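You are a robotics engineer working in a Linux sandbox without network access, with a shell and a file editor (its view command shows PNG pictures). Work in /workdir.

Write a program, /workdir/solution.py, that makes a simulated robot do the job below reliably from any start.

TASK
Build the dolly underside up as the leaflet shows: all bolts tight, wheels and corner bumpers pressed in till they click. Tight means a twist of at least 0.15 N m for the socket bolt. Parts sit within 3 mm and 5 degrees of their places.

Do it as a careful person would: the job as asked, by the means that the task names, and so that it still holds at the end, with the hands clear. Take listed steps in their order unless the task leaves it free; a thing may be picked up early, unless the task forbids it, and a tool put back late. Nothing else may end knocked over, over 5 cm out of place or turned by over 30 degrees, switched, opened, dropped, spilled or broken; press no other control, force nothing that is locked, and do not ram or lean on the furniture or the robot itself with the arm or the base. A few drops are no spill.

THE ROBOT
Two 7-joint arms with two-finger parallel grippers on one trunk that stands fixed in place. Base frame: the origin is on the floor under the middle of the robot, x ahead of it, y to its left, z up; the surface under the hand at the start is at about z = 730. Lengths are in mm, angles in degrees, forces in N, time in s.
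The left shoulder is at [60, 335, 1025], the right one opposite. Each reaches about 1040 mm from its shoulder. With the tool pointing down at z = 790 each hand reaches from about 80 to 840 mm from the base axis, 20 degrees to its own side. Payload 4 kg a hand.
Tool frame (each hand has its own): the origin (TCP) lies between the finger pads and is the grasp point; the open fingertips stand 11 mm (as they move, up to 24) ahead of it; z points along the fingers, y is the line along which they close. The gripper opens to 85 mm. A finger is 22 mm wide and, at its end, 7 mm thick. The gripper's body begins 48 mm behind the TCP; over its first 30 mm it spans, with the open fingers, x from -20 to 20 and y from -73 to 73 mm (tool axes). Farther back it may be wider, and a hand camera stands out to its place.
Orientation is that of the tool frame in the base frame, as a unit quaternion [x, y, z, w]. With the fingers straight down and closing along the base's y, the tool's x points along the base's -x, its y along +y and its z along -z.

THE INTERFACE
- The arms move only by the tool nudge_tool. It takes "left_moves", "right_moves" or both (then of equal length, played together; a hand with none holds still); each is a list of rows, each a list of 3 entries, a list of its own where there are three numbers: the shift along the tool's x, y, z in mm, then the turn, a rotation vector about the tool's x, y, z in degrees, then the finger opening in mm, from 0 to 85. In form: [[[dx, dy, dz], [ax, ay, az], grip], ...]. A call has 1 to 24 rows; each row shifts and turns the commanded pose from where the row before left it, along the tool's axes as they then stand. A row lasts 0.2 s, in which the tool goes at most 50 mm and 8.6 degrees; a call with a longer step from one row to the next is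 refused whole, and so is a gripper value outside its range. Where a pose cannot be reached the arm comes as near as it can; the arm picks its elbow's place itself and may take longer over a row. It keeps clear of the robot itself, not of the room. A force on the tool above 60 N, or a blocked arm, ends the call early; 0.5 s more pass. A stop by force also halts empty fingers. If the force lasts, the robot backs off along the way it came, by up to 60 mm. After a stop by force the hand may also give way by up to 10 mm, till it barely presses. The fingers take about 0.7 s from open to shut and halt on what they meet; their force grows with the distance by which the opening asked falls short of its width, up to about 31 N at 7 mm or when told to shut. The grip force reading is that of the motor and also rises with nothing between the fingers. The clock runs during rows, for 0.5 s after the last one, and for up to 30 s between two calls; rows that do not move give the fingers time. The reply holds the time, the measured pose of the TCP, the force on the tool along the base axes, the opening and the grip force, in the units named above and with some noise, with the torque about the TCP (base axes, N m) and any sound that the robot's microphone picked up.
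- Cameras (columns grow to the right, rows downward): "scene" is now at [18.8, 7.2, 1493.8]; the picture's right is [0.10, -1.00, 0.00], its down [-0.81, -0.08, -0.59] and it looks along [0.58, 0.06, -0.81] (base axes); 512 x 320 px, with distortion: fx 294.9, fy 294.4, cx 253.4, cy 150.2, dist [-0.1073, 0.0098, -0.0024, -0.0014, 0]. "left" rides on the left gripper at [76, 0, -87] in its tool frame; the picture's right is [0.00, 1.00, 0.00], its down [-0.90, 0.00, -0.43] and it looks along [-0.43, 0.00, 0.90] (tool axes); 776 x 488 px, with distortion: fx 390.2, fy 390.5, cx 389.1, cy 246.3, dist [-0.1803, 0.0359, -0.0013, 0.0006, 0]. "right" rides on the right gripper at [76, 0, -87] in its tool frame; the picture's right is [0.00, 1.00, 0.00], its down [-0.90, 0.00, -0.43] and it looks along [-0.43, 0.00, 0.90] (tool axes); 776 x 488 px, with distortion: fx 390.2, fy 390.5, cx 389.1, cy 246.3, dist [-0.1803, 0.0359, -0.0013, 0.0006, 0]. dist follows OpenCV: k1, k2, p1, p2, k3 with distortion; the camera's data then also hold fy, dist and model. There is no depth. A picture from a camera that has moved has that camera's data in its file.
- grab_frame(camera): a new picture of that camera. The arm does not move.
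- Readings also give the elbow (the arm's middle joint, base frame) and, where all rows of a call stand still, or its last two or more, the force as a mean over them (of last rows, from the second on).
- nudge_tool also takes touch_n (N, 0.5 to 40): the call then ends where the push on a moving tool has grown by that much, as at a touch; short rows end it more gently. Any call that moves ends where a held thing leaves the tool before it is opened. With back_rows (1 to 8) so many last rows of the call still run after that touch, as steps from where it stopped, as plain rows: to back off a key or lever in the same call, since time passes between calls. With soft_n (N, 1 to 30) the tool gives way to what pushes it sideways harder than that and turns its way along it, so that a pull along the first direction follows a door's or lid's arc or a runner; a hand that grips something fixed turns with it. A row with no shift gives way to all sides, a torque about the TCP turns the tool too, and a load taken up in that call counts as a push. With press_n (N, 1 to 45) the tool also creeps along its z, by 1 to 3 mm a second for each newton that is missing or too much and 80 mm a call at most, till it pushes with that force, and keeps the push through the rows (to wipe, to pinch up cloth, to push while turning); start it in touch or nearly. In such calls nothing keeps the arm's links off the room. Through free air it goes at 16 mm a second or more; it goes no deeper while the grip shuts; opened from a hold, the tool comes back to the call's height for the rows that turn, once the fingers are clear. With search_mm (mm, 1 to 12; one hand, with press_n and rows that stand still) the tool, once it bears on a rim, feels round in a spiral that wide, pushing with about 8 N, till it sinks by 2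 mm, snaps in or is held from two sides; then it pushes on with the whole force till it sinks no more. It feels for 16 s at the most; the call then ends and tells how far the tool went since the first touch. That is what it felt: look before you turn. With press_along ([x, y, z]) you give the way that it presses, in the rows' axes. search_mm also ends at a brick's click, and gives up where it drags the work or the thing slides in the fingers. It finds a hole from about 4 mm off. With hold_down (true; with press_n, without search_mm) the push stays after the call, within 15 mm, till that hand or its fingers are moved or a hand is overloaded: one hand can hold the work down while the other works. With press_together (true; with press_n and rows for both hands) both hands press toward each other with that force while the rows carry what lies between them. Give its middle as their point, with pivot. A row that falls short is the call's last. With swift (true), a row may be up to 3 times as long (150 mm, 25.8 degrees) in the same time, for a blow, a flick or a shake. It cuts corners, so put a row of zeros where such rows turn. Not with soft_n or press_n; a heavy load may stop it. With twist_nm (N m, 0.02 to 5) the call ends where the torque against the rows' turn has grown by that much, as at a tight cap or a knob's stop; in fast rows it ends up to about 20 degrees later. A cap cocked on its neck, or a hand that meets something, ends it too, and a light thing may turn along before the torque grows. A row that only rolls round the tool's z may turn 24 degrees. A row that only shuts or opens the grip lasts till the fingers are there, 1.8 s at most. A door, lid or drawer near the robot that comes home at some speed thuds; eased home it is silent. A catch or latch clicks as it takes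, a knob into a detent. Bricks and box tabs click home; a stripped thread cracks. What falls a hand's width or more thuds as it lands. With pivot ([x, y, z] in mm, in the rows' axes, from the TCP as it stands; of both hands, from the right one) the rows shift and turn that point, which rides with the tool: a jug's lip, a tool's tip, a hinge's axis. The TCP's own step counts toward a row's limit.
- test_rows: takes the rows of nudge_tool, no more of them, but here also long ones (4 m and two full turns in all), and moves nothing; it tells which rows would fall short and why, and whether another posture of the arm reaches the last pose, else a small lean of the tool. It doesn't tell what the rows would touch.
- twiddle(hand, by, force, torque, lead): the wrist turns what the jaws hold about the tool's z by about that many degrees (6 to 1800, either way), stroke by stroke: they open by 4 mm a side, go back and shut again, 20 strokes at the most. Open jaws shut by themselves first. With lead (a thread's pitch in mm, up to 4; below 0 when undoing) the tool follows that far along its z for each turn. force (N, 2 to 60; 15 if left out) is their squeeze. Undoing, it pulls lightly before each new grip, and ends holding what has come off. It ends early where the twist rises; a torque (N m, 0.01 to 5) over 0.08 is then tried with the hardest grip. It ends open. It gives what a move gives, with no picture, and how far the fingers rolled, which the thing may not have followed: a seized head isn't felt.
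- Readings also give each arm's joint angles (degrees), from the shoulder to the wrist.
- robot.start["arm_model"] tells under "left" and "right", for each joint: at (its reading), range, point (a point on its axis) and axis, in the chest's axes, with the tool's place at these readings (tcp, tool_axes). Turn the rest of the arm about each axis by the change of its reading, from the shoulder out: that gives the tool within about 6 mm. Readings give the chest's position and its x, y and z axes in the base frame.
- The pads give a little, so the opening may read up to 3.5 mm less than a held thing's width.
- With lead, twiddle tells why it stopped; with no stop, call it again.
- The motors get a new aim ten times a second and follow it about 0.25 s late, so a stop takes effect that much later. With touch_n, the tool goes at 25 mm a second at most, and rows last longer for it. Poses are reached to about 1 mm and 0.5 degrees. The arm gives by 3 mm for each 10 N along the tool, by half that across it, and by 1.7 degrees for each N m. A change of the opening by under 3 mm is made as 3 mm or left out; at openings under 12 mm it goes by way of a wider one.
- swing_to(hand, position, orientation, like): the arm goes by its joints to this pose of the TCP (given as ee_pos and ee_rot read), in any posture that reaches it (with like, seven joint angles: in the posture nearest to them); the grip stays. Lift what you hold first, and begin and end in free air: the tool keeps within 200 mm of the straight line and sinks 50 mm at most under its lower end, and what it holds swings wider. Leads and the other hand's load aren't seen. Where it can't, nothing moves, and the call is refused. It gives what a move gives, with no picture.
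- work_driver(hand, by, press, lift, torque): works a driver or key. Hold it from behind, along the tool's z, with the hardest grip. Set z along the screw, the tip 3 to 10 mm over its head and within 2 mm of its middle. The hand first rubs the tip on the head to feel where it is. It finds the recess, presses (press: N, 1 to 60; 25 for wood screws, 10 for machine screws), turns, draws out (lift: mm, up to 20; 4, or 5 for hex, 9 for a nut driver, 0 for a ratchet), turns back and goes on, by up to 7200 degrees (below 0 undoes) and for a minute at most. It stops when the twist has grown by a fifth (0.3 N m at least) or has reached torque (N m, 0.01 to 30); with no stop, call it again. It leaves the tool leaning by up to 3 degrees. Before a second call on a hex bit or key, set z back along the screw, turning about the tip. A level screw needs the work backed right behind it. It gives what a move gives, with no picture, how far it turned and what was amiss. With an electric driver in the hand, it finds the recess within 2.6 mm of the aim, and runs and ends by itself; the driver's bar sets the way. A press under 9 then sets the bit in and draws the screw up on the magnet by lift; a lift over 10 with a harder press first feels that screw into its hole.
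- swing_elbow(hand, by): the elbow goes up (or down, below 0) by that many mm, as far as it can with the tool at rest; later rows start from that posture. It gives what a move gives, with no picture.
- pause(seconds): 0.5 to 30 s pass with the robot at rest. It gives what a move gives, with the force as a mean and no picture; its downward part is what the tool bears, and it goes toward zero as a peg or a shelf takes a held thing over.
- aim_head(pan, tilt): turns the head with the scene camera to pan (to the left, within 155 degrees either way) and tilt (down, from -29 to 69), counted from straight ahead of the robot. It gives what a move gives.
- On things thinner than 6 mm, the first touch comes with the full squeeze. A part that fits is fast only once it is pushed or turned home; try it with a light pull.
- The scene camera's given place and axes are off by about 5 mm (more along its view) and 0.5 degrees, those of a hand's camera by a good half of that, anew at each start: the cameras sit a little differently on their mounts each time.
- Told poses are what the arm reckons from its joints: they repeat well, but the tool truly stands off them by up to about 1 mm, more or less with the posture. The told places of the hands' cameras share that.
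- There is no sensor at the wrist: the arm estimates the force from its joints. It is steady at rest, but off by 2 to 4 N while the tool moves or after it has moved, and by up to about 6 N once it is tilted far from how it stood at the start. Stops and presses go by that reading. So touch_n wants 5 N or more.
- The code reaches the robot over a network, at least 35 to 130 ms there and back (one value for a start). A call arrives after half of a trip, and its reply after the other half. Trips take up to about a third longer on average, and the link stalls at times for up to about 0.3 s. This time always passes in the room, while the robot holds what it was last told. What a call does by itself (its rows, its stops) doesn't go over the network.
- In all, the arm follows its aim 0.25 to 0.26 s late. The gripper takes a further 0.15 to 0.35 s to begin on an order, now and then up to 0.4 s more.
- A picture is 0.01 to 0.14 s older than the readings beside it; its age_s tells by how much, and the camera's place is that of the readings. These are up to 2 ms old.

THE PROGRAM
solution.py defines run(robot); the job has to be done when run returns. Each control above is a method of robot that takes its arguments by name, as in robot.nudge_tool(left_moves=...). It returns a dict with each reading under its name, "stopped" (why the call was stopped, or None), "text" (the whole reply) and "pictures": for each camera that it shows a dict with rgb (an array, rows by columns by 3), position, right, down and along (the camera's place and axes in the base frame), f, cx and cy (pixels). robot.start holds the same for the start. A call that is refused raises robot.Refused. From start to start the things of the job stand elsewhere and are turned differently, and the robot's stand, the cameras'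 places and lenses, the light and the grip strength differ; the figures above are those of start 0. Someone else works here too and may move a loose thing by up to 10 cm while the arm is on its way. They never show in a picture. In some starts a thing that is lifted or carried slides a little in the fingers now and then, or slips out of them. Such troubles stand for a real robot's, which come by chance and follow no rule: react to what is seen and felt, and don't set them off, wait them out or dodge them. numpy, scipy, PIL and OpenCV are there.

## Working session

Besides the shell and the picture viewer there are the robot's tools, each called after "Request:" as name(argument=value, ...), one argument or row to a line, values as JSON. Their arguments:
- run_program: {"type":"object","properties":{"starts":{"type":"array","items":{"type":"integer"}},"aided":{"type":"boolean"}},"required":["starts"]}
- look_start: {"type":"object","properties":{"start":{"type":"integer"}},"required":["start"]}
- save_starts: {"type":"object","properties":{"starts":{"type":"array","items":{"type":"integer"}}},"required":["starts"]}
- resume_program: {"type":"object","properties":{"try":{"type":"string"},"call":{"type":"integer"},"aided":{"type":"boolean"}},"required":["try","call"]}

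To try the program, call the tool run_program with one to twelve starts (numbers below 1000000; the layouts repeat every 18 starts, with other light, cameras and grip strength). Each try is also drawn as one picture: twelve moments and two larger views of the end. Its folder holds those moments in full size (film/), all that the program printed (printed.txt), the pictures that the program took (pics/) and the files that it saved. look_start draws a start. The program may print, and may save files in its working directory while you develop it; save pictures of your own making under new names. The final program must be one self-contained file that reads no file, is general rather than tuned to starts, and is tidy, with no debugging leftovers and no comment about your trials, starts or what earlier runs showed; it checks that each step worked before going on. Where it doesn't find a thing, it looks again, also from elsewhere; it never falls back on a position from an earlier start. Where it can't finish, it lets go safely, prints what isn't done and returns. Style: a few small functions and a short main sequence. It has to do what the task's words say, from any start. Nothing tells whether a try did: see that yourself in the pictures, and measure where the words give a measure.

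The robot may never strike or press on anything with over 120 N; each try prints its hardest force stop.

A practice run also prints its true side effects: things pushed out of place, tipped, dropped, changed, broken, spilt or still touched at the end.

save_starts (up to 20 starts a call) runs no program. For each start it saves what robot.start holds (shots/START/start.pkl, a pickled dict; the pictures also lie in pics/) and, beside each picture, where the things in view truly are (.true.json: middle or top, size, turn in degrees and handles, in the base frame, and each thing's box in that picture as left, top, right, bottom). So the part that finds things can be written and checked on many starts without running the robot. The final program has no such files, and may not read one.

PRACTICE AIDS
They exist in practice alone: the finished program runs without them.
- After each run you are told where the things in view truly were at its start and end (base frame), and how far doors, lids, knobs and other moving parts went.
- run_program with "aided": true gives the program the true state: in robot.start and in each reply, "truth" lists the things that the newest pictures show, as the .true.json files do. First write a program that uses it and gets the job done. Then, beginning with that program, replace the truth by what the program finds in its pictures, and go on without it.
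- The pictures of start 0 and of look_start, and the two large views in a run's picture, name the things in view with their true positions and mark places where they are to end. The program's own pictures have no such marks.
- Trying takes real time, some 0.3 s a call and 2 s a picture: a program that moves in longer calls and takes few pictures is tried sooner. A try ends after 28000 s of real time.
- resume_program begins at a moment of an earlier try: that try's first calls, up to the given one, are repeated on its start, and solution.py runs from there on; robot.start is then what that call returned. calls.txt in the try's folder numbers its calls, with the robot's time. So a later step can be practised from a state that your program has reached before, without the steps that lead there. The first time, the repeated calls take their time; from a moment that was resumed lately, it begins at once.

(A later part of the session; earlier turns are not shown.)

View /workdir/view/a.png

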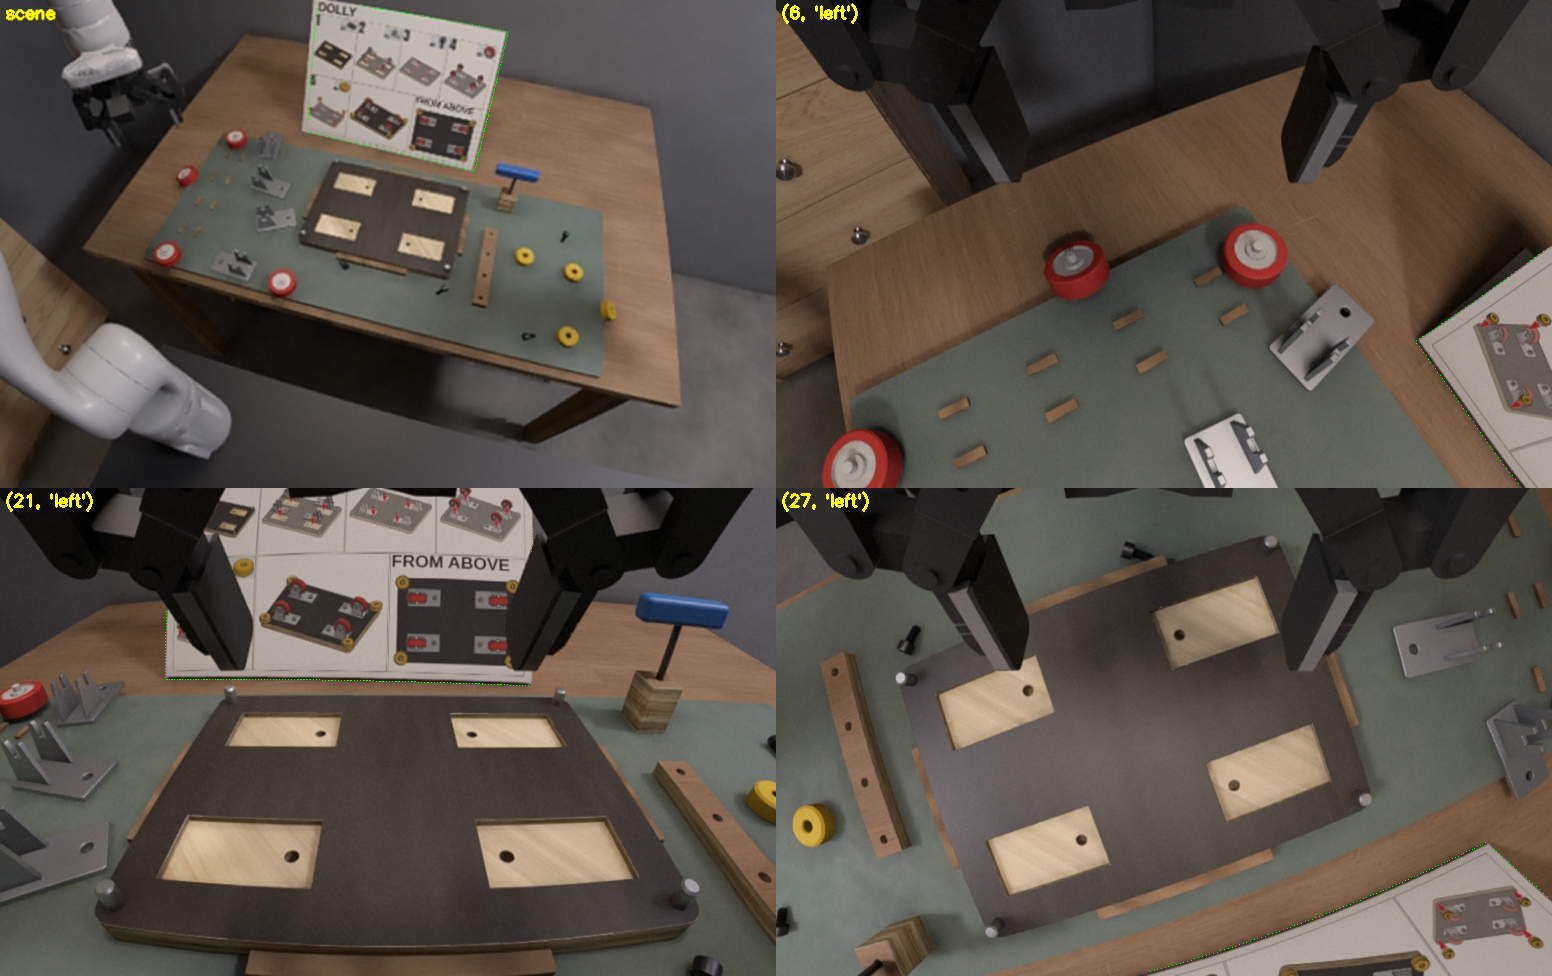

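```bash
cd /workdir && wc -l src/*.py && cat src/a_geom.py src/b_parts.py src/c_view.py
```

```text
  190 src/a_geom.py
   85 src/b_parts.py
  153 src/c_view.py
  174 src/d_arm.py
   99 src/e_kinds.py
  159 src/f_find.py
  215 src/g_bench.py
  145 src/h_plan.py
  311 src/i_steps.py
 1531 total
"""Builds the dolly as its leaflet shows: forks, bolts, wheels, then corner bumpers.

Lengths are in mm and angles in degrees. A pose is a 4x4 matrix, in the base frame unless told otherwise.
"""
import itertools
from collections import namedtuple

import cv2
import numpy as np
from scipy.spatial import ConvexHull
from scipy.spatial.transform import Rotation

X, Y, Z = np.eye(3)
WIDE = 20.0  # gaps wider than this are all alike


class Trouble(Exception):
    """A step has not worked; the caller may look again and retry."""


# ---------------------------------------------------------------- geometry

def unit(v):
    return v / np.maximum(np.linalg.norm(v, axis=-1, keepdims=True), 1e-9)


def length(v):
    return np.linalg.norm(v, axis=-1)


def angle(a, b):
    return np.degrees(np.arccos(np.clip(unit(a) @ unit(b), -1, 1)))


def shift(*by):
    pose = np.eye(4)
    pose[:3, 3] = np.ravel(by)
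    return pose


def turn(vector):
    pose = np.eye(4)
    pose[:3, :3] = cv2.Rodrigues(np.radians(np.array(vector, float)))[0]
    return pose


def raised(pose, height):
    return shift(height * Z) @ pose


def turn_of(pose):
    return Rotation.from_matrix(pose[..., :3, :3]).as_rotvec(degrees=True)


def frame(origin, z, y=None):
    """The pose at origin with the given z axis and a y axis as near to y as can be."""
    z = unit(np.array(z, float))
    x = unit(np.cross(np.eye(3)[np.argmin(abs(z))] if y is None else y, z))
    pose = shift(origin)
    pose[:3, :3] = np.c_[x, np.cross(z, x), z]
    return pose


def inverse(pose):
    return np.linalg.inv(pose)


def carry(pose, points):
    return np.asarray(points, float) @ np.swapaxes(pose[..., :3, :3], -1, -2) + (
        pose[:3, 3] if pose.ndim == 2 else pose[..., None, :3, 3])


def nudged(pose, step):
    """The pose shifted by step[:3] and turned about its own origin by step[3:]."""
    out = turn(step[3:]) @ pose
    out[:3, 3] = pose[:3, 3] + step[:3]
    return out


def step_between(a, b):
    return np.r_[b[:3, 3] - a[:3, 3], turn_of(b @ inverse(a))]


def ring(radius, z, centre=(0, 0), corners=32):
    a = np.arange(corners) * 2 * np.pi / corners
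    return np.c_[centre[0] + radius * np.cos(a), centre[1] + radius * np.sin(a), np.full(corners, z)]


def box(x, y, z):
    return np.array(list(itertools.product(x, y, z)), float)


def lathe(*profile, centre=(0, 0)):
    return np.vstack([ring(radius, z, centre) for radius, z in profile])


def slab(half_x, half_y, radius, z):
    corners = box((radius - half_x, half_x - radius), (radius - half_y, half_y - radius), z)
    return (corners[:, None] + ring(radius, 0, corners=12)).reshape(-1, 3)


def rim(points, facing):
    """Edge rows (start, end, two face normals) for the rim of a recess; points run anticlockwise."""
    ends = np.roll(points, -1, 0)
    up = np.tile(facing, (len(points), 1))
    return np.stack([points, ends, up, unit(np.cross(Z, ends - points))], 1)


class Shape:
    """A rigid body made of convex pieces, with the edges that a camera can see of it."""

    def __init__(self, *pieces, rims=()):
        self.corners = np.vstack(pieces)
        self.pieces, self.planes, edges = pieces, [], list(rims)
        bevels = unit(np.delete(box(*[(-1, 0, 1)] * 3), 13, 0))
        for points in pieces:
            hull = ConvexHull(points)
            planes = np.vstack([hull.equations, np.c_[bevels, -(points @ bevels.T).max(0)]])
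            self.planes.append(np.unique(planes.round(4), axis=0))
            normals = hull.equations[:, :3]
            edges.append([[*points[np.delete(hull.simplices[i], k)], normals[i], normals[j]]
                          for i, row in enumerate(hull.neighbors) for k, j in enumerate(row)
                          if i < j and normals[i] @ normals[j] < 0.9999])
        self.edges = np.concatenate(edges)
        dots = np.linspace(self.edges[:, 0], self.edges[:, 1], 7).reshape(-1, 3)
        self.balls = np.pad(dots[np.unique(dots // 6, axis=0, return_index=True)[1]], ((0, 0), (0, 1)))
        self.middle = (self.corners.min(0) + self.corners.max(0)) / 2
        self.radius = length(self.corners - self.middle).max()

    def gaps(self, centres, radii):
        """How far balls stay clear of the body, up to WIDE; below zero where they cut into it."""
        gaps = np.full(len(centres), WIDE)
        for points, planes in zip(self.pieces, self.planes):
            near = np.maximum(points.min(0) - centres, centres - points.max(0)).max(1) - radii < gaps
            gaps[near] = np.minimum(gaps[near], (centres[near] @ planes[:, :3].T + planes[:, 3]).max(1) - radii[near])
        return gaps

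    def hides(self, points, eye, grown=-0.15):
        """Which points the body, grown by so much, hides from an eye."""
        hidden = np.zeros(len(points), bool)
        for planes in self.planes:
            near = points @ planes[:, :3].T + planes[:, 3] - grown
            rate = planes[:, :3] @ eye + planes[:, 3] - grown - near
            cut = -near / np.where(abs(rate) < 1e-9, 1e-9, rate)
            enter = np.where(rate < 0, cut, 0).max(1).clip(0)
            hidden |= enter < np.where(rate >= 0, cut, 1).min(1)
        return hidden

    def outline(self, eye, spacing, creases=True):
        """Points and tangents along the edges seen from an eye in the body's own frame."""
        start, end, first, second = np.moveaxis(self.edges, 1, 0)
        front = [np.sum(normal * (eye - start), 1) > 0 for normal in (first, second)]
        sharp = np.sum(first * second, 1) < (0.5 if creases else -2)
        seen = (front[0] != front[1]) | (front[0] & sharp)
        start, along = start[seen], (end - start)[seen]
        total = np.r_[0, np.cumsum(length(along))]
        marks = np.arange(spacing / 2, total[-1], spacing)
        index = np.searchsorted(total, marks) - 1
        tangents = unit(along[index])
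        points = start[index] + tangents * (marks - total[index])[:, None]
        free = ~self.hides(points, eye)
        return points[free], tangents[free]


class Thing:
    """A shape at a pose; blur is how far off that may be."""

    def __init__(self, shape, pose, blur=0.8):
        self.shape, self.pose, self.blur = shape, pose, blur

    @property
    def middle(self):
        return carry(self.pose, self.shape.middle)

    @property
    def attitude(self):
        return shift(-self.pose[:3, 3]) @ self.pose


def room(poses, balls, things):
    """How far the balls, carried by each pose, stay clear of the things."""
    centres = carry(np.array(poses), balls[:, :3])
    gaps, radii = np.full(centres.shape[:2], WIDE), np.broadcast_to(balls[:, 3], centres.shape[:2])
    for thing in things:
        corners = carry(thing.pose, thing.shape.corners)
        near = (centres[..., 2] - radii < corners[:, 2].max() + WIDE) & (gaps.min(1) > -3)[:, None]
        outside = np.maximum(corners.min(0) - centres[near], centres[near] - corners.max(0)).max(1)
        near[near] = outside < radii[near] + WIDE
        gaps[near] = np.minimum(gaps[near], thing.shape.gaps(carry(inverse(thing.pose), centres[near]), radii[near]))
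    return gaps.min(1)


# ---------------------------------------------------------------- what the kit and the hand look like

CORNERS = [(1, -1), (1, 1), (-1, -1), (-1, 1)]
POCKET, PIN, POCKET_DEPTH, PIN_HEIGHT = np.array([58, 86]), np.array([98, 143]), 5, 15
DECK_THICK, MAT_THICK = 18, 12
PLATE, FORK_HOLE, FORK_EARS, EAR_TOP, AXLE_SEAT = 5, 27, -19, 44, 34
HEAD, SHANK, THREAD, PITCH = 8, 16, 7, 1.25


def fork_shape():
    """Origin under the plate's middle, x toward the bolt hole, z up along the ears."""
    def level(xs, ys, z):
        return box(FORK_EARS + np.array(xs), ys, [z])

    pieces, slot = [slab(40.6, 21.8, 2.7, (0, PLATE))], 30
    for ys in ((11.7, 15.4), (-11.7, -15.4)):
        pieces.append(np.vstack([level((-18.8, 18.8), ys, PLATE), level((-13.8, 13.8), ys, slot)]))
        for s in (1, -1):
            pieces.append(np.vstack([level((4.5 * s, 13.8 * s), ys, slot), level([4.5 * s], ys, EAR_TOP - 3),
                                     level((6 * s, 11 * s), ys, EAR_TOP)]))
    shape = Shape(*pieces, rims=[rim(ring(4.6, PLATE, (FORK_HOLE, 0)), Z)])
    shape.edges = shape.edges[(shape.edges[:, :2, 2] != slot).any(1)]
    return shape


def deck_shape():
    """Origin in the middle of the upper face, y along its length."""
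    rims, pins = [], []
    for corner in CORNERS:
        x, y = POCKET * corner
        rims.append(rim(box((x - 22.8, x + 22.8), (y - 41.8, y + 41.8), [0])[[3, 1, 0, 2]], Z))
        hole = rim(ring(4, -POCKET_DEPTH, (x, y - FORK_HOLE * corner[1])), Z)
        hole[:, 3] = -Z
        rims.append(hole)
        pins.append(lathe((5, 0), (5, PIN_HEIGHT - 1), (4, PIN_HEIGHT), centre=PIN * corner))
    return Shape(slab(110, 155, 12, (-DECK_THICK, 0)), *pins, rims=rims)


def round_rims(radius, height):
    return [rim(ring(radius, s * height), s * Z) for s in (1, -1)]


DECK, FORK = deck_shape(), fork_shape()
BOLT = Shape(lathe((6.5, 0), (6.5, HEAD - 0.6), (5.9, HEAD)), lathe((3.9, 0), (3.9, 1 - SHANK), (2.9, -SHANK)))
WHEEL = Shape(lathe((23, -10), (25, -8.2), (25, 8.2), (23, 10)), lathe((3.8, -16.3), (3.8, 16.3)),
              rims=round_rims(17, 10))
BUMPER = Shape(lathe((16, -8), (18, -6), (18, 6), (16, 8)), rims=round_rims(5, 8))

# The table with its mat, the deck's nest, the racks and tool stand, and the leaflet, all in the deck's frame.
TABLE_TOP, MAT_TOP = -DECK_THICK - MAT_THICK, -DECK_THICK
TABLE = Shape(box((-240, 500), (-650, 650), (-70, TABLE_TOP)), box((-225, 145), (-450, 450), (TABLE_TOP, MAT_TOP)))
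JIG = Shape(box((-122, 122), (-70, 70), (MAT_TOP, -8)), box((-50, 50), (-167, 167), (MAT_TOP, -8)),
            box((-148, 22), (-228.5, -202), (MAT_TOP, -4)), box((79, 111), (-251, -219), (MAT_TOP, 80)),
            box((80, 110), (-282, -188), (75, 108)),
            *[box((x - 11, x + 11), (y, y + 7), (MAT_TOP, -13)) for x in (-140, -68, 4, 76) for y in (363, 400)])
BARE_MAT = box(np.arange(-215, 136, 10), np.arange(-440, 441, 10), [MAT_TOP])
BARE_MAT = BARE_MAT[(abs(BARE_MAT[:, :2]) > (130, 180)).any(1)]
LEAFLET = Shape(np.vstack([box((150, 400), (-300, 230), [TABLE_TOP]), box((220, 400), (-300, 230), [260])]))


def fingertip(opening):
    """How far the fingertips stand ahead of the TCP."""
    return 57.2 * np.sqrt(1 - ((opening / 2 - 5) / 57.2) ** 2) - 32.9


def chain(start, end, radius, count):
    return np.c_[np.linspace(start, end, count), np.full(count, radius)]


def hand_balls(opening):
    """Balls (x, y, z, radius) that fill the fingers, gripper, cameras and wrist, in the tool frame."""
    y, tip = opening / 2, fingertip(opening)
    knuckle = (54 + opening / 25, -64 - opening / 4)
    side = [chain((x, y + 3.5, tip - 3.5), (x, y + 3.5, tip - 34), 3.5, 7) for x in (-7.5, -2.5, 2.5, 7.5)]
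    side += [chain((x, y + 1, tip - 1), (x, y + 6, tip - 1), 1, 2) for x in (-10, 10)]
    side += [chain((x, y + 9, tip - 10), (x, y + 11, tip - 36), 5, 5) for x in (-3, 3)]
    for x in (-7, 7):
        side += [chain((x, y + 21, tip - 48), (x, *knuckle), 12, 5),
                 chain((1.5 * x, y + 7, tip - 46), (1.5 * x, 15, -72), 9, 5)]
    side += [chain((0, 22, -68), (0, 24, -90), 23, 2), chain((35, 30, -150), (52, 30, -150), 20, 2)]
    side = np.vstack(side)
    return np.vstack([side, side * (1, -1, 1, 1), [(0, 0, -70, 22), (52, 0, -150, 20), (80, 0, -95, 25)],
                      chain((0, 0, -118), (0, 0, -330), 45, 7)])


# ---------------------------------------------------------------- pictures

OPPONENT = np.array([[1 / 3, 1 / 3, 1 / 3], [-0.8, 1.6, -0.8], [0.8, 0, -0.8]], np.float32)
FAINT = 0.04  # the relative change of colour at an edge that is just seen


def sample(image, pixels):
    pixels = pixels.astype(np.float32)
    return cv2.remap(image, pixels[..., 0], pixels[..., 1], cv2.INTER_CUBIC, borderMode=cv2.BORDER_REPLICATE)


class View:
    """A picture with its camera's pose and, from a hand camera, the hand that stands in the way."""

    def __init__(self, picture, arm=None):
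        self.rgb, self.mat = picture['rgb'], None
        self.told = self.pose = frame(picture['position'], picture['along'], picture['down'])
        self.matrix = np.array([[picture['f'], 0, picture['cx']], [0, picture['fy'], picture['cy']], [0, 0, 1]])
        self.dist = np.array(picture['dist'], float)
        colours = self.rgb.astype(np.float32) @ OPPONENT.T
        self.colours = np.dstack([cv2.GaussianBlur(colours[..., 0], (0, 0), 0.6),
                                  cv2.GaussianBlur(colours[..., 1:], (0, 0), 1.0)])
        self.free = np.zeros(self.rgb.shape[:2], np.uint8)
        self.free[3:-3, 3:-3] = 1
        if arm:
            self.pose = self.told @ arm.lens_error
            self.tool = self.told @ inverse(arm.lens)
            self.opening = arm.opening
            for *centre, radius in hand_balls(arm.opening):
                centre = carry(self.tool, centre)
                if (centre - self.eye) @ self.pose[:3, 2] > 50:
                    spot = self.pixels(centre).astype(int).tolist()
                    cv2.circle(self.free, spot, int((radius + 1.2) / self.grain(centre)) + 1, 0, -1)

    @property
    def eye(self):
        return self.pose[:3, 3]

    def grain(self, point):
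        """The size of a pixel at that point."""
        return length(point - self.eye) / self.matrix[0, 0]

    def pixels(self, points):
        local = (points - self.eye) @ self.pose[:3, :3]
        x, y = (local[..., i] / np.maximum(local[..., 2], 1) for i in (0, 1))
        square = np.minimum(x * x + y * y, 3)
        k1, k2, p1, p2, k3 = self.dist
        bend = 1 + square * (k1 + square * (k2 + square * k3))
        bent = np.stack([x * bend + 2 * p1 * x * y + p2 * (square + 2 * x * x),
                         y * bend + 2 * p2 * x * y + p1 * (square + 2 * y * y)], -1)
        return bent * np.diag(self.matrix)[:2] + self.matrix[:2, 2]

    def shows(self, pixels):
        u, v = np.moveaxis(np.clip(pixels, 0, np.array(self.free.shape[::-1]) - 1).astype(int), -1, 0)
        return self.free[v, u] > 0

    def sees(self, points):
        return self.shows(self.pixels(points)) & ((points - self.eye) @ self.pose[:3, 2] > 30)

    def logs(self, pixels):
        return np.log((sample(self.colours, pixels) @ np.linalg.inv(OPPONENT).T).clip(0) + 6)

    def tinted(self, pixels, colour):
        """Which pixels pass a test of lightness, redness and blueness, all reckoned against the mat."""
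        logs = self.logs(pixels) - self.mat
        return colour(logs.mean(-1), logs[..., 0] - logs[..., 1], logs[..., 2] - logs[..., 1])

    def strange(self, pixels, things):
        """Which pixels lie at an edge that the known things don't account for."""
        known = 1 - self.free
        for thing in things:
            for u, v in self.outline(thing.shape, thing.pose, spacing=1)[1].astype(int).tolist():
                cv2.circle(known, (u, v), 4, 1, -1)
            for piece in thing.shape.pieces:
                corners = carry(thing.pose, piece)
                if np.ptp(piece, axis=0).max() < 200 and self.sees(corners).any():
                    cv2.fillConvexPoly(known, cv2.convexHull(self.pixels(corners).astype(np.int32)), 1)
        colours = cv2.GaussianBlur(self.colours, (0, 0), 1)
        changes = np.sum(np.square(np.gradient(colours, axis=(0, 1)) / (colours[..., :1] + 30)), (0, -1))
        edges = (changes > (FAINT / 2) ** 2) & (cv2.dilate(known, np.ones((7, 7))) == 0)
        return sample(cv2.dilate(edges.astype(np.float32), np.ones((7, 7))), pixels) > 0.5

    def edges(self, pixels, normals, reach):
        """For each pixel, the places along its normal where the colour changes, and how surely it does."""
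        offsets = np.arange(-reach - 1, reach + 1.1, 0.5)
        lines = pixels[:, None] + offsets[:, None] * normals[:, None]
        colours = sum(sample(self.colours, lines + side * normals[:, None, ::-1] * (1, -1)) for side in (-1, 0, 1)) / 3
        change = length(colours[:, 2:] - colours[:, :-2])
        before, here, after = change[:, :-2], change[:, 1:-1], change[:, 2:]
        places = offsets[2:-2] + 0.25 * (before - after) / np.minimum(before - 2 * here + after, -1e-6)
        peaks = (here > before) & (here >= after) & self.shows(lines[:, 2:-2])
        return np.where(peaks, places, 0), peaks * here ** 2 / (here ** 2 + (FAINT * (colours[:, 2:-2, 0] + 20)) ** 2)

    def outline(self, shape, pose, others=(), spacing=3):
        """The shape's edge points in sight (in its own frame), with their pixels and normals in the picture."""
        spacing = max(spacing * self.grain(carry(pose, shape.middle)), shape.radius / 80)
        points, tangents = shape.outline(carry(inverse(pose), self.eye), spacing)
        placed = carry(pose, points)
        pixels = self.pixels(placed)
        seen = self.sees(placed)
        for other in others:
            back = inverse(other.pose)
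            seen[seen] = ~other.shape.hides(carry(back, placed[seen]), carry(back, self.eye), other.blur)
        along = unit(self.pixels(carry(pose, points + tangents / 5)) - pixels)
        return points[seen], pixels[seen], along[seen, ::-1] * (1, -1)


def fit(shape, views, model, slack, reach, others=()):
    """Lays the shape's edges on those in the views.

    model(step, view) gives the shape's pose, slack how far each entry of step may be from zero, and reach how
    far off (mm) the edges may lie. Returns the step and the share of the outline that the views bear out.
    """
    step = np.zeros(len(slack))
    for narrowing in (1, 0.6, 0.3, 0.1, 0):
        rates, places, surenesses, widths = [], [], [], []
        for view in views:
            pose = model(step, view)
            points, pixels, normals = view.outline(shape, pose, others)
            if len(points):
                width = min(1.5 + narrowing * reach / view.grain(carry(pose, points).mean(0)), 14)
                found = view.edges(pixels, normals, 14 * narrowing + 2)
                moved = [view.pixels(carry(model(step + tiny, view), points)) for tiny in np.eye(len(step)) / 100]
                rates.append(100 * np.sum((moved - pixels) * normals, -1).T)
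                places.append(found[0]), surenesses.append(found[1]), widths.append(np.full(len(points), width))
        if sum(map(len, rates)) < 12:
            return step, 0
        rates, places, surenesses, widths = map(np.concatenate, (rates, places, surenesses, widths))
        change, stiffness = np.zeros(len(step)), np.diag(1 / np.square(slack))
        for share in (0.8, 0.7, 0.6, 0.5, 0.4):
            misses = (places - (rates @ change)[:, None]) / (share * widths[:, None])
            support = surenesses * np.exp(-0.5 * misses ** 2)
            weighted = rates.T * support.max(1) / (share * widths) ** 2 / 4
            nearest = places[np.arange(len(places)), support.argmax(1)]
            change = np.linalg.solve(weighted @ rates + stiffness, weighted @ nearest - stiffness @ step)
        step += change
    return step, support.max(1).mean()


def locate(shape, pose, views, slack, others=(), axes=np.eye(4)):
    """The shape's pose as the views show it, and how well it fits.

    slack tells how far that may be from the given pose: in mm along, and in degrees about, the axes.
    """
    middle = inverse(axes) @ pose @ shift(shape.middle)

    def model(step, _):
        return axes @ nudged(middle, step) @ shift(-shape.middle)

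    step, match = fit(shape, views, model, slack, min(max(slack[:3]) + max(slack[3:]) / 10, 8), others)
    return model(step, None), match
```

```bash
cd /workdir && cat src/d_arm.py src/e_kinds.py
```

```text
# ---------------------------------------------------------------- arms

DOWN = turn(180 * Y)
SWIVELS = np.array([30, 20, 40, 10, 50])
PARKED_ARM = Shape(box((50, 500), (-120, 120), (1000, 1480)))


def spin(axis, angles):
    return Rotation.from_rotvec(np.reshape(angles, (-1, 1)) * axis).as_matrix().reshape(np.shape(angles) + (3, 3))


def wrap(degrees):
    return (degrees + 180) % 360 - 180


def glide(start, end, extra_turn=0):
    """Poses from start to end, close together: the TCP goes straight while the tool leans over and rolls evenly."""
    axis = np.cross(start[:3, 2], end[:3, 2])
    lean = unit(axis) * angle(start[:3, 2], end[:3, 2])
    roll = turn_of(inverse(turn(lean) @ start) @ end)[2] + extra_turn
    way = step_between(start, end)[:3]
    count = 3 * int(0.999 + max(length(way) / 44, length(np.r_[lean, roll]) / 16))
    return [nudged(start, np.r_[way, lean] * share) @ turn(Z * roll * share) for share in np.linspace(0, 1, count + 1)]


class Arm:
    """One arm with its gripper and camera."""

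    def __init__(self, robot, side):
        self.robot, self.side, self.sign = robot, side, 1 if side == 'left' else -1
        model = robot.start['arm_model'][side]
        joints = np.array(model['point'] + [model['tcp']]) + robot.start['chest position']
        self.shoulder, self.links = joints[1], length(np.diff(joints[1::2], axis=0))
        self.limits = np.array(model['range'])
        self.clicks = 0
        self.note(robot.start)
        self.grip = min(self.opening, 85)
        self.lens = inverse(self.pose) @ View(robot.start['pictures'][side]).told
        self.lens_error, self.mat, self.load = np.eye(4), None, None
        self.parking = shift(400, 500 * self.sign, 1030) @ turn(40 * self.sign * Z) @ DOWN
        self.stretched = shift(700, 560 * self.sign, 1130) @ DOWN @ turn(-60 * Y)
        self.other_arm = Thing(PARKED_ARM, shift(-500 * self.sign * Y))

    def note(self, reply):
        self.pose = shift(reply[self.side + '_ee_pos'])
        self.pose[:3, :3] = Rotation.from_quat(reply[self.side + '_ee_rot']).as_matrix()
        self.opening = reply[self.side + '_grip_width']
        self.joints = np.array(reply[self.side + '_joint angles'])
        self.clicks += any(sound in reply['text'] for sound in ('snap', 'click'))
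        return reply

    def look(self):
        view = View(self.robot.grab_frame(camera=self.side)['pictures'][self.side], self)
        self.pose = view.tool
        return view

    def postures(self, poses):
        """The joint angles that reach each pose, one set for every swivel of the elbow."""
        upper, fore, hand = self.links
        poses = np.asarray(poses)[..., None, :, :]
        wrist = poses[..., :3, 3] - hand * poses[..., :3, 2] - self.shoulder
        span = length(wrist)[..., None].clip(abs(upper - fore) + 1, upper + fore - 0.01)
        ahead = unit(wrist)
        left = unit(np.cross(Z, ahead))
        swivel = np.radians(SWIVELS)[:, None]
        along = (upper ** 2 - fore ** 2 + span ** 2) / (2 * span)
        elbow = along * ahead + np.sqrt(upper ** 2 - along ** 2) * (
            np.cos(swivel) * np.cross(ahead, left) + np.sin(swivel) * self.sign * left)
        link, angles = np.eye(3), []
        for direction in (elbow, ahead * span - elbow, poses[..., :3, 2]):
            local = np.einsum('...ji,...j->...i', link, unit(direction))
            angles += [np.arctan2(local[..., 1], local[..., 0]), np.arccos(local[..., 2].clip(-1, 1))]
            link = link @ spin(Z, angles[-2]) @ spin(Y, angles[-1])
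        local = np.einsum('...ji,...j->...i', link, -poses[..., :3, 0])
        joints = np.degrees(np.stack(angles + [np.arctan2(local[..., 1], local[..., 0])], -1))
        return joints * (-self.sign, 1, self.sign, 1, self.sign, 1, self.sign)

    def posture(self, poses):
        """The easiest joint angles for each pose, and by how many degrees they keep from any end or straight joint."""
        joints = self.postures(poses)
        gaps = np.minimum(joints - self.limits[:, 0], self.limits[:, 1] - joints)
        gaps = np.minimum(gaps.min(-1), np.minimum(joints[..., 3] - 12, joints[..., 5] - 5)) - abs(SWIVELS - 30) / 4
        best = np.minimum(gaps, 25).argmax(-1)[..., None, None]
        return np.take_along_axis(joints, best, -2)[..., 0, :], gaps.max(-1)

    def rows(self, poses, stride=45, turning=8.4):
        rows, start = [], self.pose
        for pose in poses:
            step = inverse(start) @ pose
            count = int(0.999 + max(length(step[:3, 3]) / stride, length(turn_of(step)) / turning))
            part = turn_of(step) / max(count, 1)
            rows += [[(turn(-i * part)[:3, :3] @ step[:3, 3] / count).tolist(), part.tolist(), float(self.grip)]
                     for i in range(count)]
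            start = pose
        return rows

    def still(self, count=1):
        return [[[0, 0, 0], [0, 0, 0], float(self.grip)]] * count

    def nudge(self, rows, **options):
        return self.note(self.robot.nudge_tool(**{self.side + '_moves': rows}, **options))

    def follow(self, *poses, stride=45):
        rows = self.rows(poses, stride) + self.still()
        for first in range(0, len(rows), 24):
            stopped = self.nudge(rows[first:first + 24])['stopped']
            if stopped:
                raise Trouble(stopped)

    def feel(self, goal, force=10):
        """Goes gently toward a goal till something pushes back, and tells how far short it is left."""
        self.nudge(self.rows([goal], 4)[:23] + self.still(), touch_n=force)
        return length(step_between(self.pose, goal)[:3])

    def press(self, force, *way, **options):
        """Presses straight down, sliding along the way if one is given."""
        rows, down = self.rows(way) + self.still(4), (-self.pose[2, :3]).tolist()
        self.nudge(self.still(20 - len(rows)) + rows, press_n=force, press_along=down, **options)

    def can_follow(self, poses):
        rows = self.rows(poses[::-1][::len(poses) // 20 + 1][::-1], 1000, 90) + self.still()
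        return 'fall short' not in self.robot.test_rows(**{self.side + '_moves': rows})['text']

    def swing(self, pose, like=None):
        """Goes by the joints to a pose, in the given posture or else an easy one. That may take a few tries."""
        postures = [self.posture(pose)[0]] * 3 + list(self.postures(pose)[:3]) if like is None else [like] * 3
        for joints in postures:
            try:
                return self.note(self.robot.swing_to(
                    hand=self.side, position=pose[:3, 3].tolist(), like=joints.tolist(),
                    orientation=Rotation.from_matrix(pose[:3, :3]).as_quat().tolist()))
            except self.robot.Refused as refusal:
                trouble = Trouble(refusal)
        raise trouble

    def flipped(self):
        """Whether the forearm has rolled over and the wrist bends backward, as it may after a steep lean."""
        return self.joints[5] < 0 and abs(self.joints[4]) > 90

    def unwind(self):
        """Parks the arm in its usual posture. A flipped wrist only comes back by way of being stretched out."""
        if self.joints[5] < 0:
            self.swing(self.parking, self.joints)
            self.swing(self.stretched, self.joints)
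            self.swing(self.stretched)
        self.swing(self.parking)

        self.grip = opening
        self.nudge(self.still())

    def holds_something(self):
        return self.opening > max(self.grip + 1, 2.5)

    def at(self, pose):
        miss = step_between(self.pose, pose)
        return length(miss[:3]) < 8 and length(miss[3:]) < 3

    def in_reach(self, pose):
        """The pose, drawn toward the shoulder if the elbow would be nearly straight there."""
        wrist = pose[:3, 3] - self.links[2] * pose[:3, 2] - self.shoulder
        excess = length(wrist[:2]) - np.sqrt(max((self.links[:2].sum() - 12) ** 2 - wrist[2] ** 2, 0))
        return shift(-max(excess, 0) * unit(wrist * (1, 1, 0))) @ pose

    def route(self, goal, height, farthest):
        """Three legs at a height: back to x = farthest, across with the roll that the wrist has room for, and out."""
        start, end = (raised(pose, height - pose[2, 3]) for pose in (self.pose, goal))
        first, last = (shift(min(farthest - pose[0, 3], 0) * X) @ pose for pose in (start, end))
        rolls = self.postures(glide(first, last))[:, 0, 6]
        missing = self.posture(goal)[0][6] - self.joints[6] - wrap(np.diff(rolls)).sum()
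        legs = glide(start, first), glide(first, last, 360 * self.sign * round(missing / 360)), glide(last, end)
        return [[self.in_reach(pose) for pose in leg] for leg in legs]


# ---------------------------------------------------------------- the four kinds of part

Hold = namedtuple('Hold', 'pose width flaw')


def headings(*leans):
    """Turns: each lean (a rotation vector) at so many headings."""
    return np.array([turn(Z * 360 * i / count) @ turn(lean) for lean, count in leans for i in range(count)])


def holds(point, width, leans, offsets, depths, turns, flaw=0):
    """Poses of a part in the tool frame: the tool leans, and a point of the part is offset and deep on the pads."""
    return [Hold(shift(x, 0, fingertip(width) - depth) @ turn((180 + lean) * Y) @ turned @ shift(-np.array(point)),
                 width, flaw + abs(x) / 7 + (max(depths) - depth) / 3)
            for lean in leans for x in offsets for depth in depths for turned in turns]


def face_holds(radius, width):
    """Holds on the two faces of a disc, so far from its axis."""
    return holds((radius, 0, 0), width, [0], (-5, 0, 5), [7, 3], [turn(90 * X) @ turn(90 * Z)], 3)


class Kind:
    """What the program knows of one kind of part.

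    name, shape  what it is called and looks like
    colour       its test of lightness, redness and blueness against the mat
    sure, match  the least sureness that counts as seeing it loose, and the least fit in the hand or at its seat
    extent       how far beyond and beside the deck's middle it may lie or roll
    rests        ways it may lie, the usual ones first
    spins        turns that leave it unchanged
    holds        ways to grip it
    tumbles      ways to set it down so that it falls over, or lies handier than before
    fuss         the cost of each degree of a steep lean of the tool when picking it up
    seat         its place on the deck at a corner
    entry, push  how far it goes in, and with what force
    stands       ways it may stand at its seat before it is made fast
    play, tilt   how far it may then stand proud, and lean
    """
    match, fuss, tilt, extent = 0.45, 0, 12, (230, 570)

    def __init__(self, **facts):
        vars(self).update(facts)
        self.holds = [hold for hold in self.holds if self.fits_between_fingers(hold)]

    def fits_between_fingers(self, hold):
        balls = hand_balls(hold.width + 3)
        return self.shape.gaps(carry(inverse(hold.pose), balls[:, :3]), balls[:, 3]).min() > 0


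AS_IT_IS, BOTH_ENDS, ACROSS = headings((0 * X, 1)), headings((0 * X, 2)), headings((0 * X, 4))[1::2]
ROUND, BOTH_FACES = headings((0 * X, 24)), headings((0 * X, 24), (180 * X, 24))
ANY_WAY = headings(*[(lean * unit(way), 18)
                     for lean, count in ((18, 6), (36, 10), (60, 12), (85, 14), (110, 12), (135, 10), (160, 5))
                     for way in ring(1, 0, corners=count)])
DISC_RESTS = [headings((0 * X, 1), (25 * X, 8), (50 * X, 12), (85 * X, 12))]
FORKS = Kind(
    name='fork', shape=FORK, sure=0.52, spins=AS_IT_IS, entry=POCKET_DEPTH, push=10, play=2.5, tilt=2.2,
    colour=lambda light, red, blue: (red + blue > 0.075) & (abs(red - blue + 0.03) < 0.1) & (light > -0.8),
    rests=[headings((0 * X, 30)),
           headings((99 * X, 20), (-99 * X, 20), (-104 * Y, 20), (139 * Y, 20), (25 * Y, 20), (-25 * Y, 20)), ANY_WAY],
    holds=holds((FORK_EARS, 0, 28), 31, range(-70, 71, 10), [0], [13, 10], BOTH_ENDS)
    + holds((FORK_EARS, 0, 33), 27, (-55, -45, -35, 35, 45, 55), [0], [12], ACROSS, 2)
    + holds((0, 0, PLATE / 2), 44, range(45, 316, 15), (-8, 8), [7], AS_IT_IS, 4)
    + holds((FORK_HOLE - 3, 0, PLATE / 2), PLATE, range(-180, 181, 15), [0], [0], [turn(90 * X)], 4),
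    tumbles=[25 * Y, -25 * Y, -104 * Y, 99 * X, -99 * X],
    stands=[np.eye(4), shift(5 * Z)] + [shift(2.5 * Z) @ turn(lean) for lean in (6.5 * X, -6.5 * X, 3.5 * Y, -3.5 * Y)],
    seat=lambda corner: shift(*POCKET * corner, -POCKET_DEPTH) @ turn(-90 * corner[1] * Z))
BOLTS = Kind(
    name='bolt', shape=BOLT, sure=0.66, match=0.58, spins=ROUND, fuss=0.2,
    entry=SHANK - THREAD, push=8, play=4.5, tilt=30,
    colour=lambda light, red, blue: (light < -1) & (red < 0.3),
    rests=[headings((79 * X, 20), (45 * X, 10), (120 * X, 12), (180 * X, 1)),
           headings((25 * X, 10), (60 * X, 16), (100 * X, 16), (140 * X, 12))],
    holds=holds((0, 0, HEAD / 2), 13, range(-65, 66, 10), (-7.5, -6, -3, 0, 3, 6, 7.5), [4.5, 3.2], AS_IT_IS)
    + holds((0, 0, HEAD / 2), 13, np.outer((-1, 1), range(80, 141, 15)).flat, (-6, 0, 6), [4], AS_IT_IS)
    + holds((0, 0, -11), 8, range(75, 286, 15), (-4, 0, 4), [6, 2.5], AS_IT_IS)
    + holds((0, 0, -4), 26, [0], (-9, -5, 0, 5, 9), [4], headings((79 * Y, 18)), 2),
    tumbles=[120 * X, 45 * X],
    stands=[shift(-depth * Z) for depth in (0, THREAD / 2, THREAD)]
    + list(shift(-THREAD * Z) @ headings((22 * X, 8)) @ shift(THREAD * Z)),
    seat=lambda corner: FORKS.seat(corner) @ shift(FORK_HOLE, 0, PLATE + THREAD))
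WHEELS = Kind(
    name='wheel', shape=WHEEL, sure=0.75, spins=BOTH_FACES, entry=EAR_TOP - AXLE_SEAT + 24, push=10, play=8,
    colour=lambda light, red, blue: red > 0.55, extent=(450, 660), rests=DISC_RESTS,
    holds=holds((0, 0, 0), 50, range(-90, 91, 15), (-4, 0, 4), [8], AS_IT_IS) + face_holds(18, 20),
    tumbles=[30 * X, 60 * X],
    stands=[np.eye(4), shift(4 * Y)],
    seat=lambda corner: FORKS.seat(corner) @ shift(FORK_EARS, 0, AXLE_SEAT) @ turn(90 * X))
BUMPERS = Kind(
    name='bumper', shape=BUMPER, sure=0.7, spins=BOTH_FACES, entry=PIN_HEIGHT, push=16, play=9,
    colour=lambda light, red, blue: blue < -0.45, extent=(450, 660), rests=DISC_RESTS,
    holds=holds((0, 0, 0), 34, range(-90, 91, 15), (-6, 0, 6), [5.5, 3], AS_IT_IS) + face_holds(11, 16),
    tumbles=[30 * X, 60 * X],
    stands=[shift(height * Z) for height in (0, 4, 8)],
    seat=lambda corner: shift(*PIN * corner, 8))
KINDS = [FORKS, BOLTS, WHEELS, BUMPERS]
```

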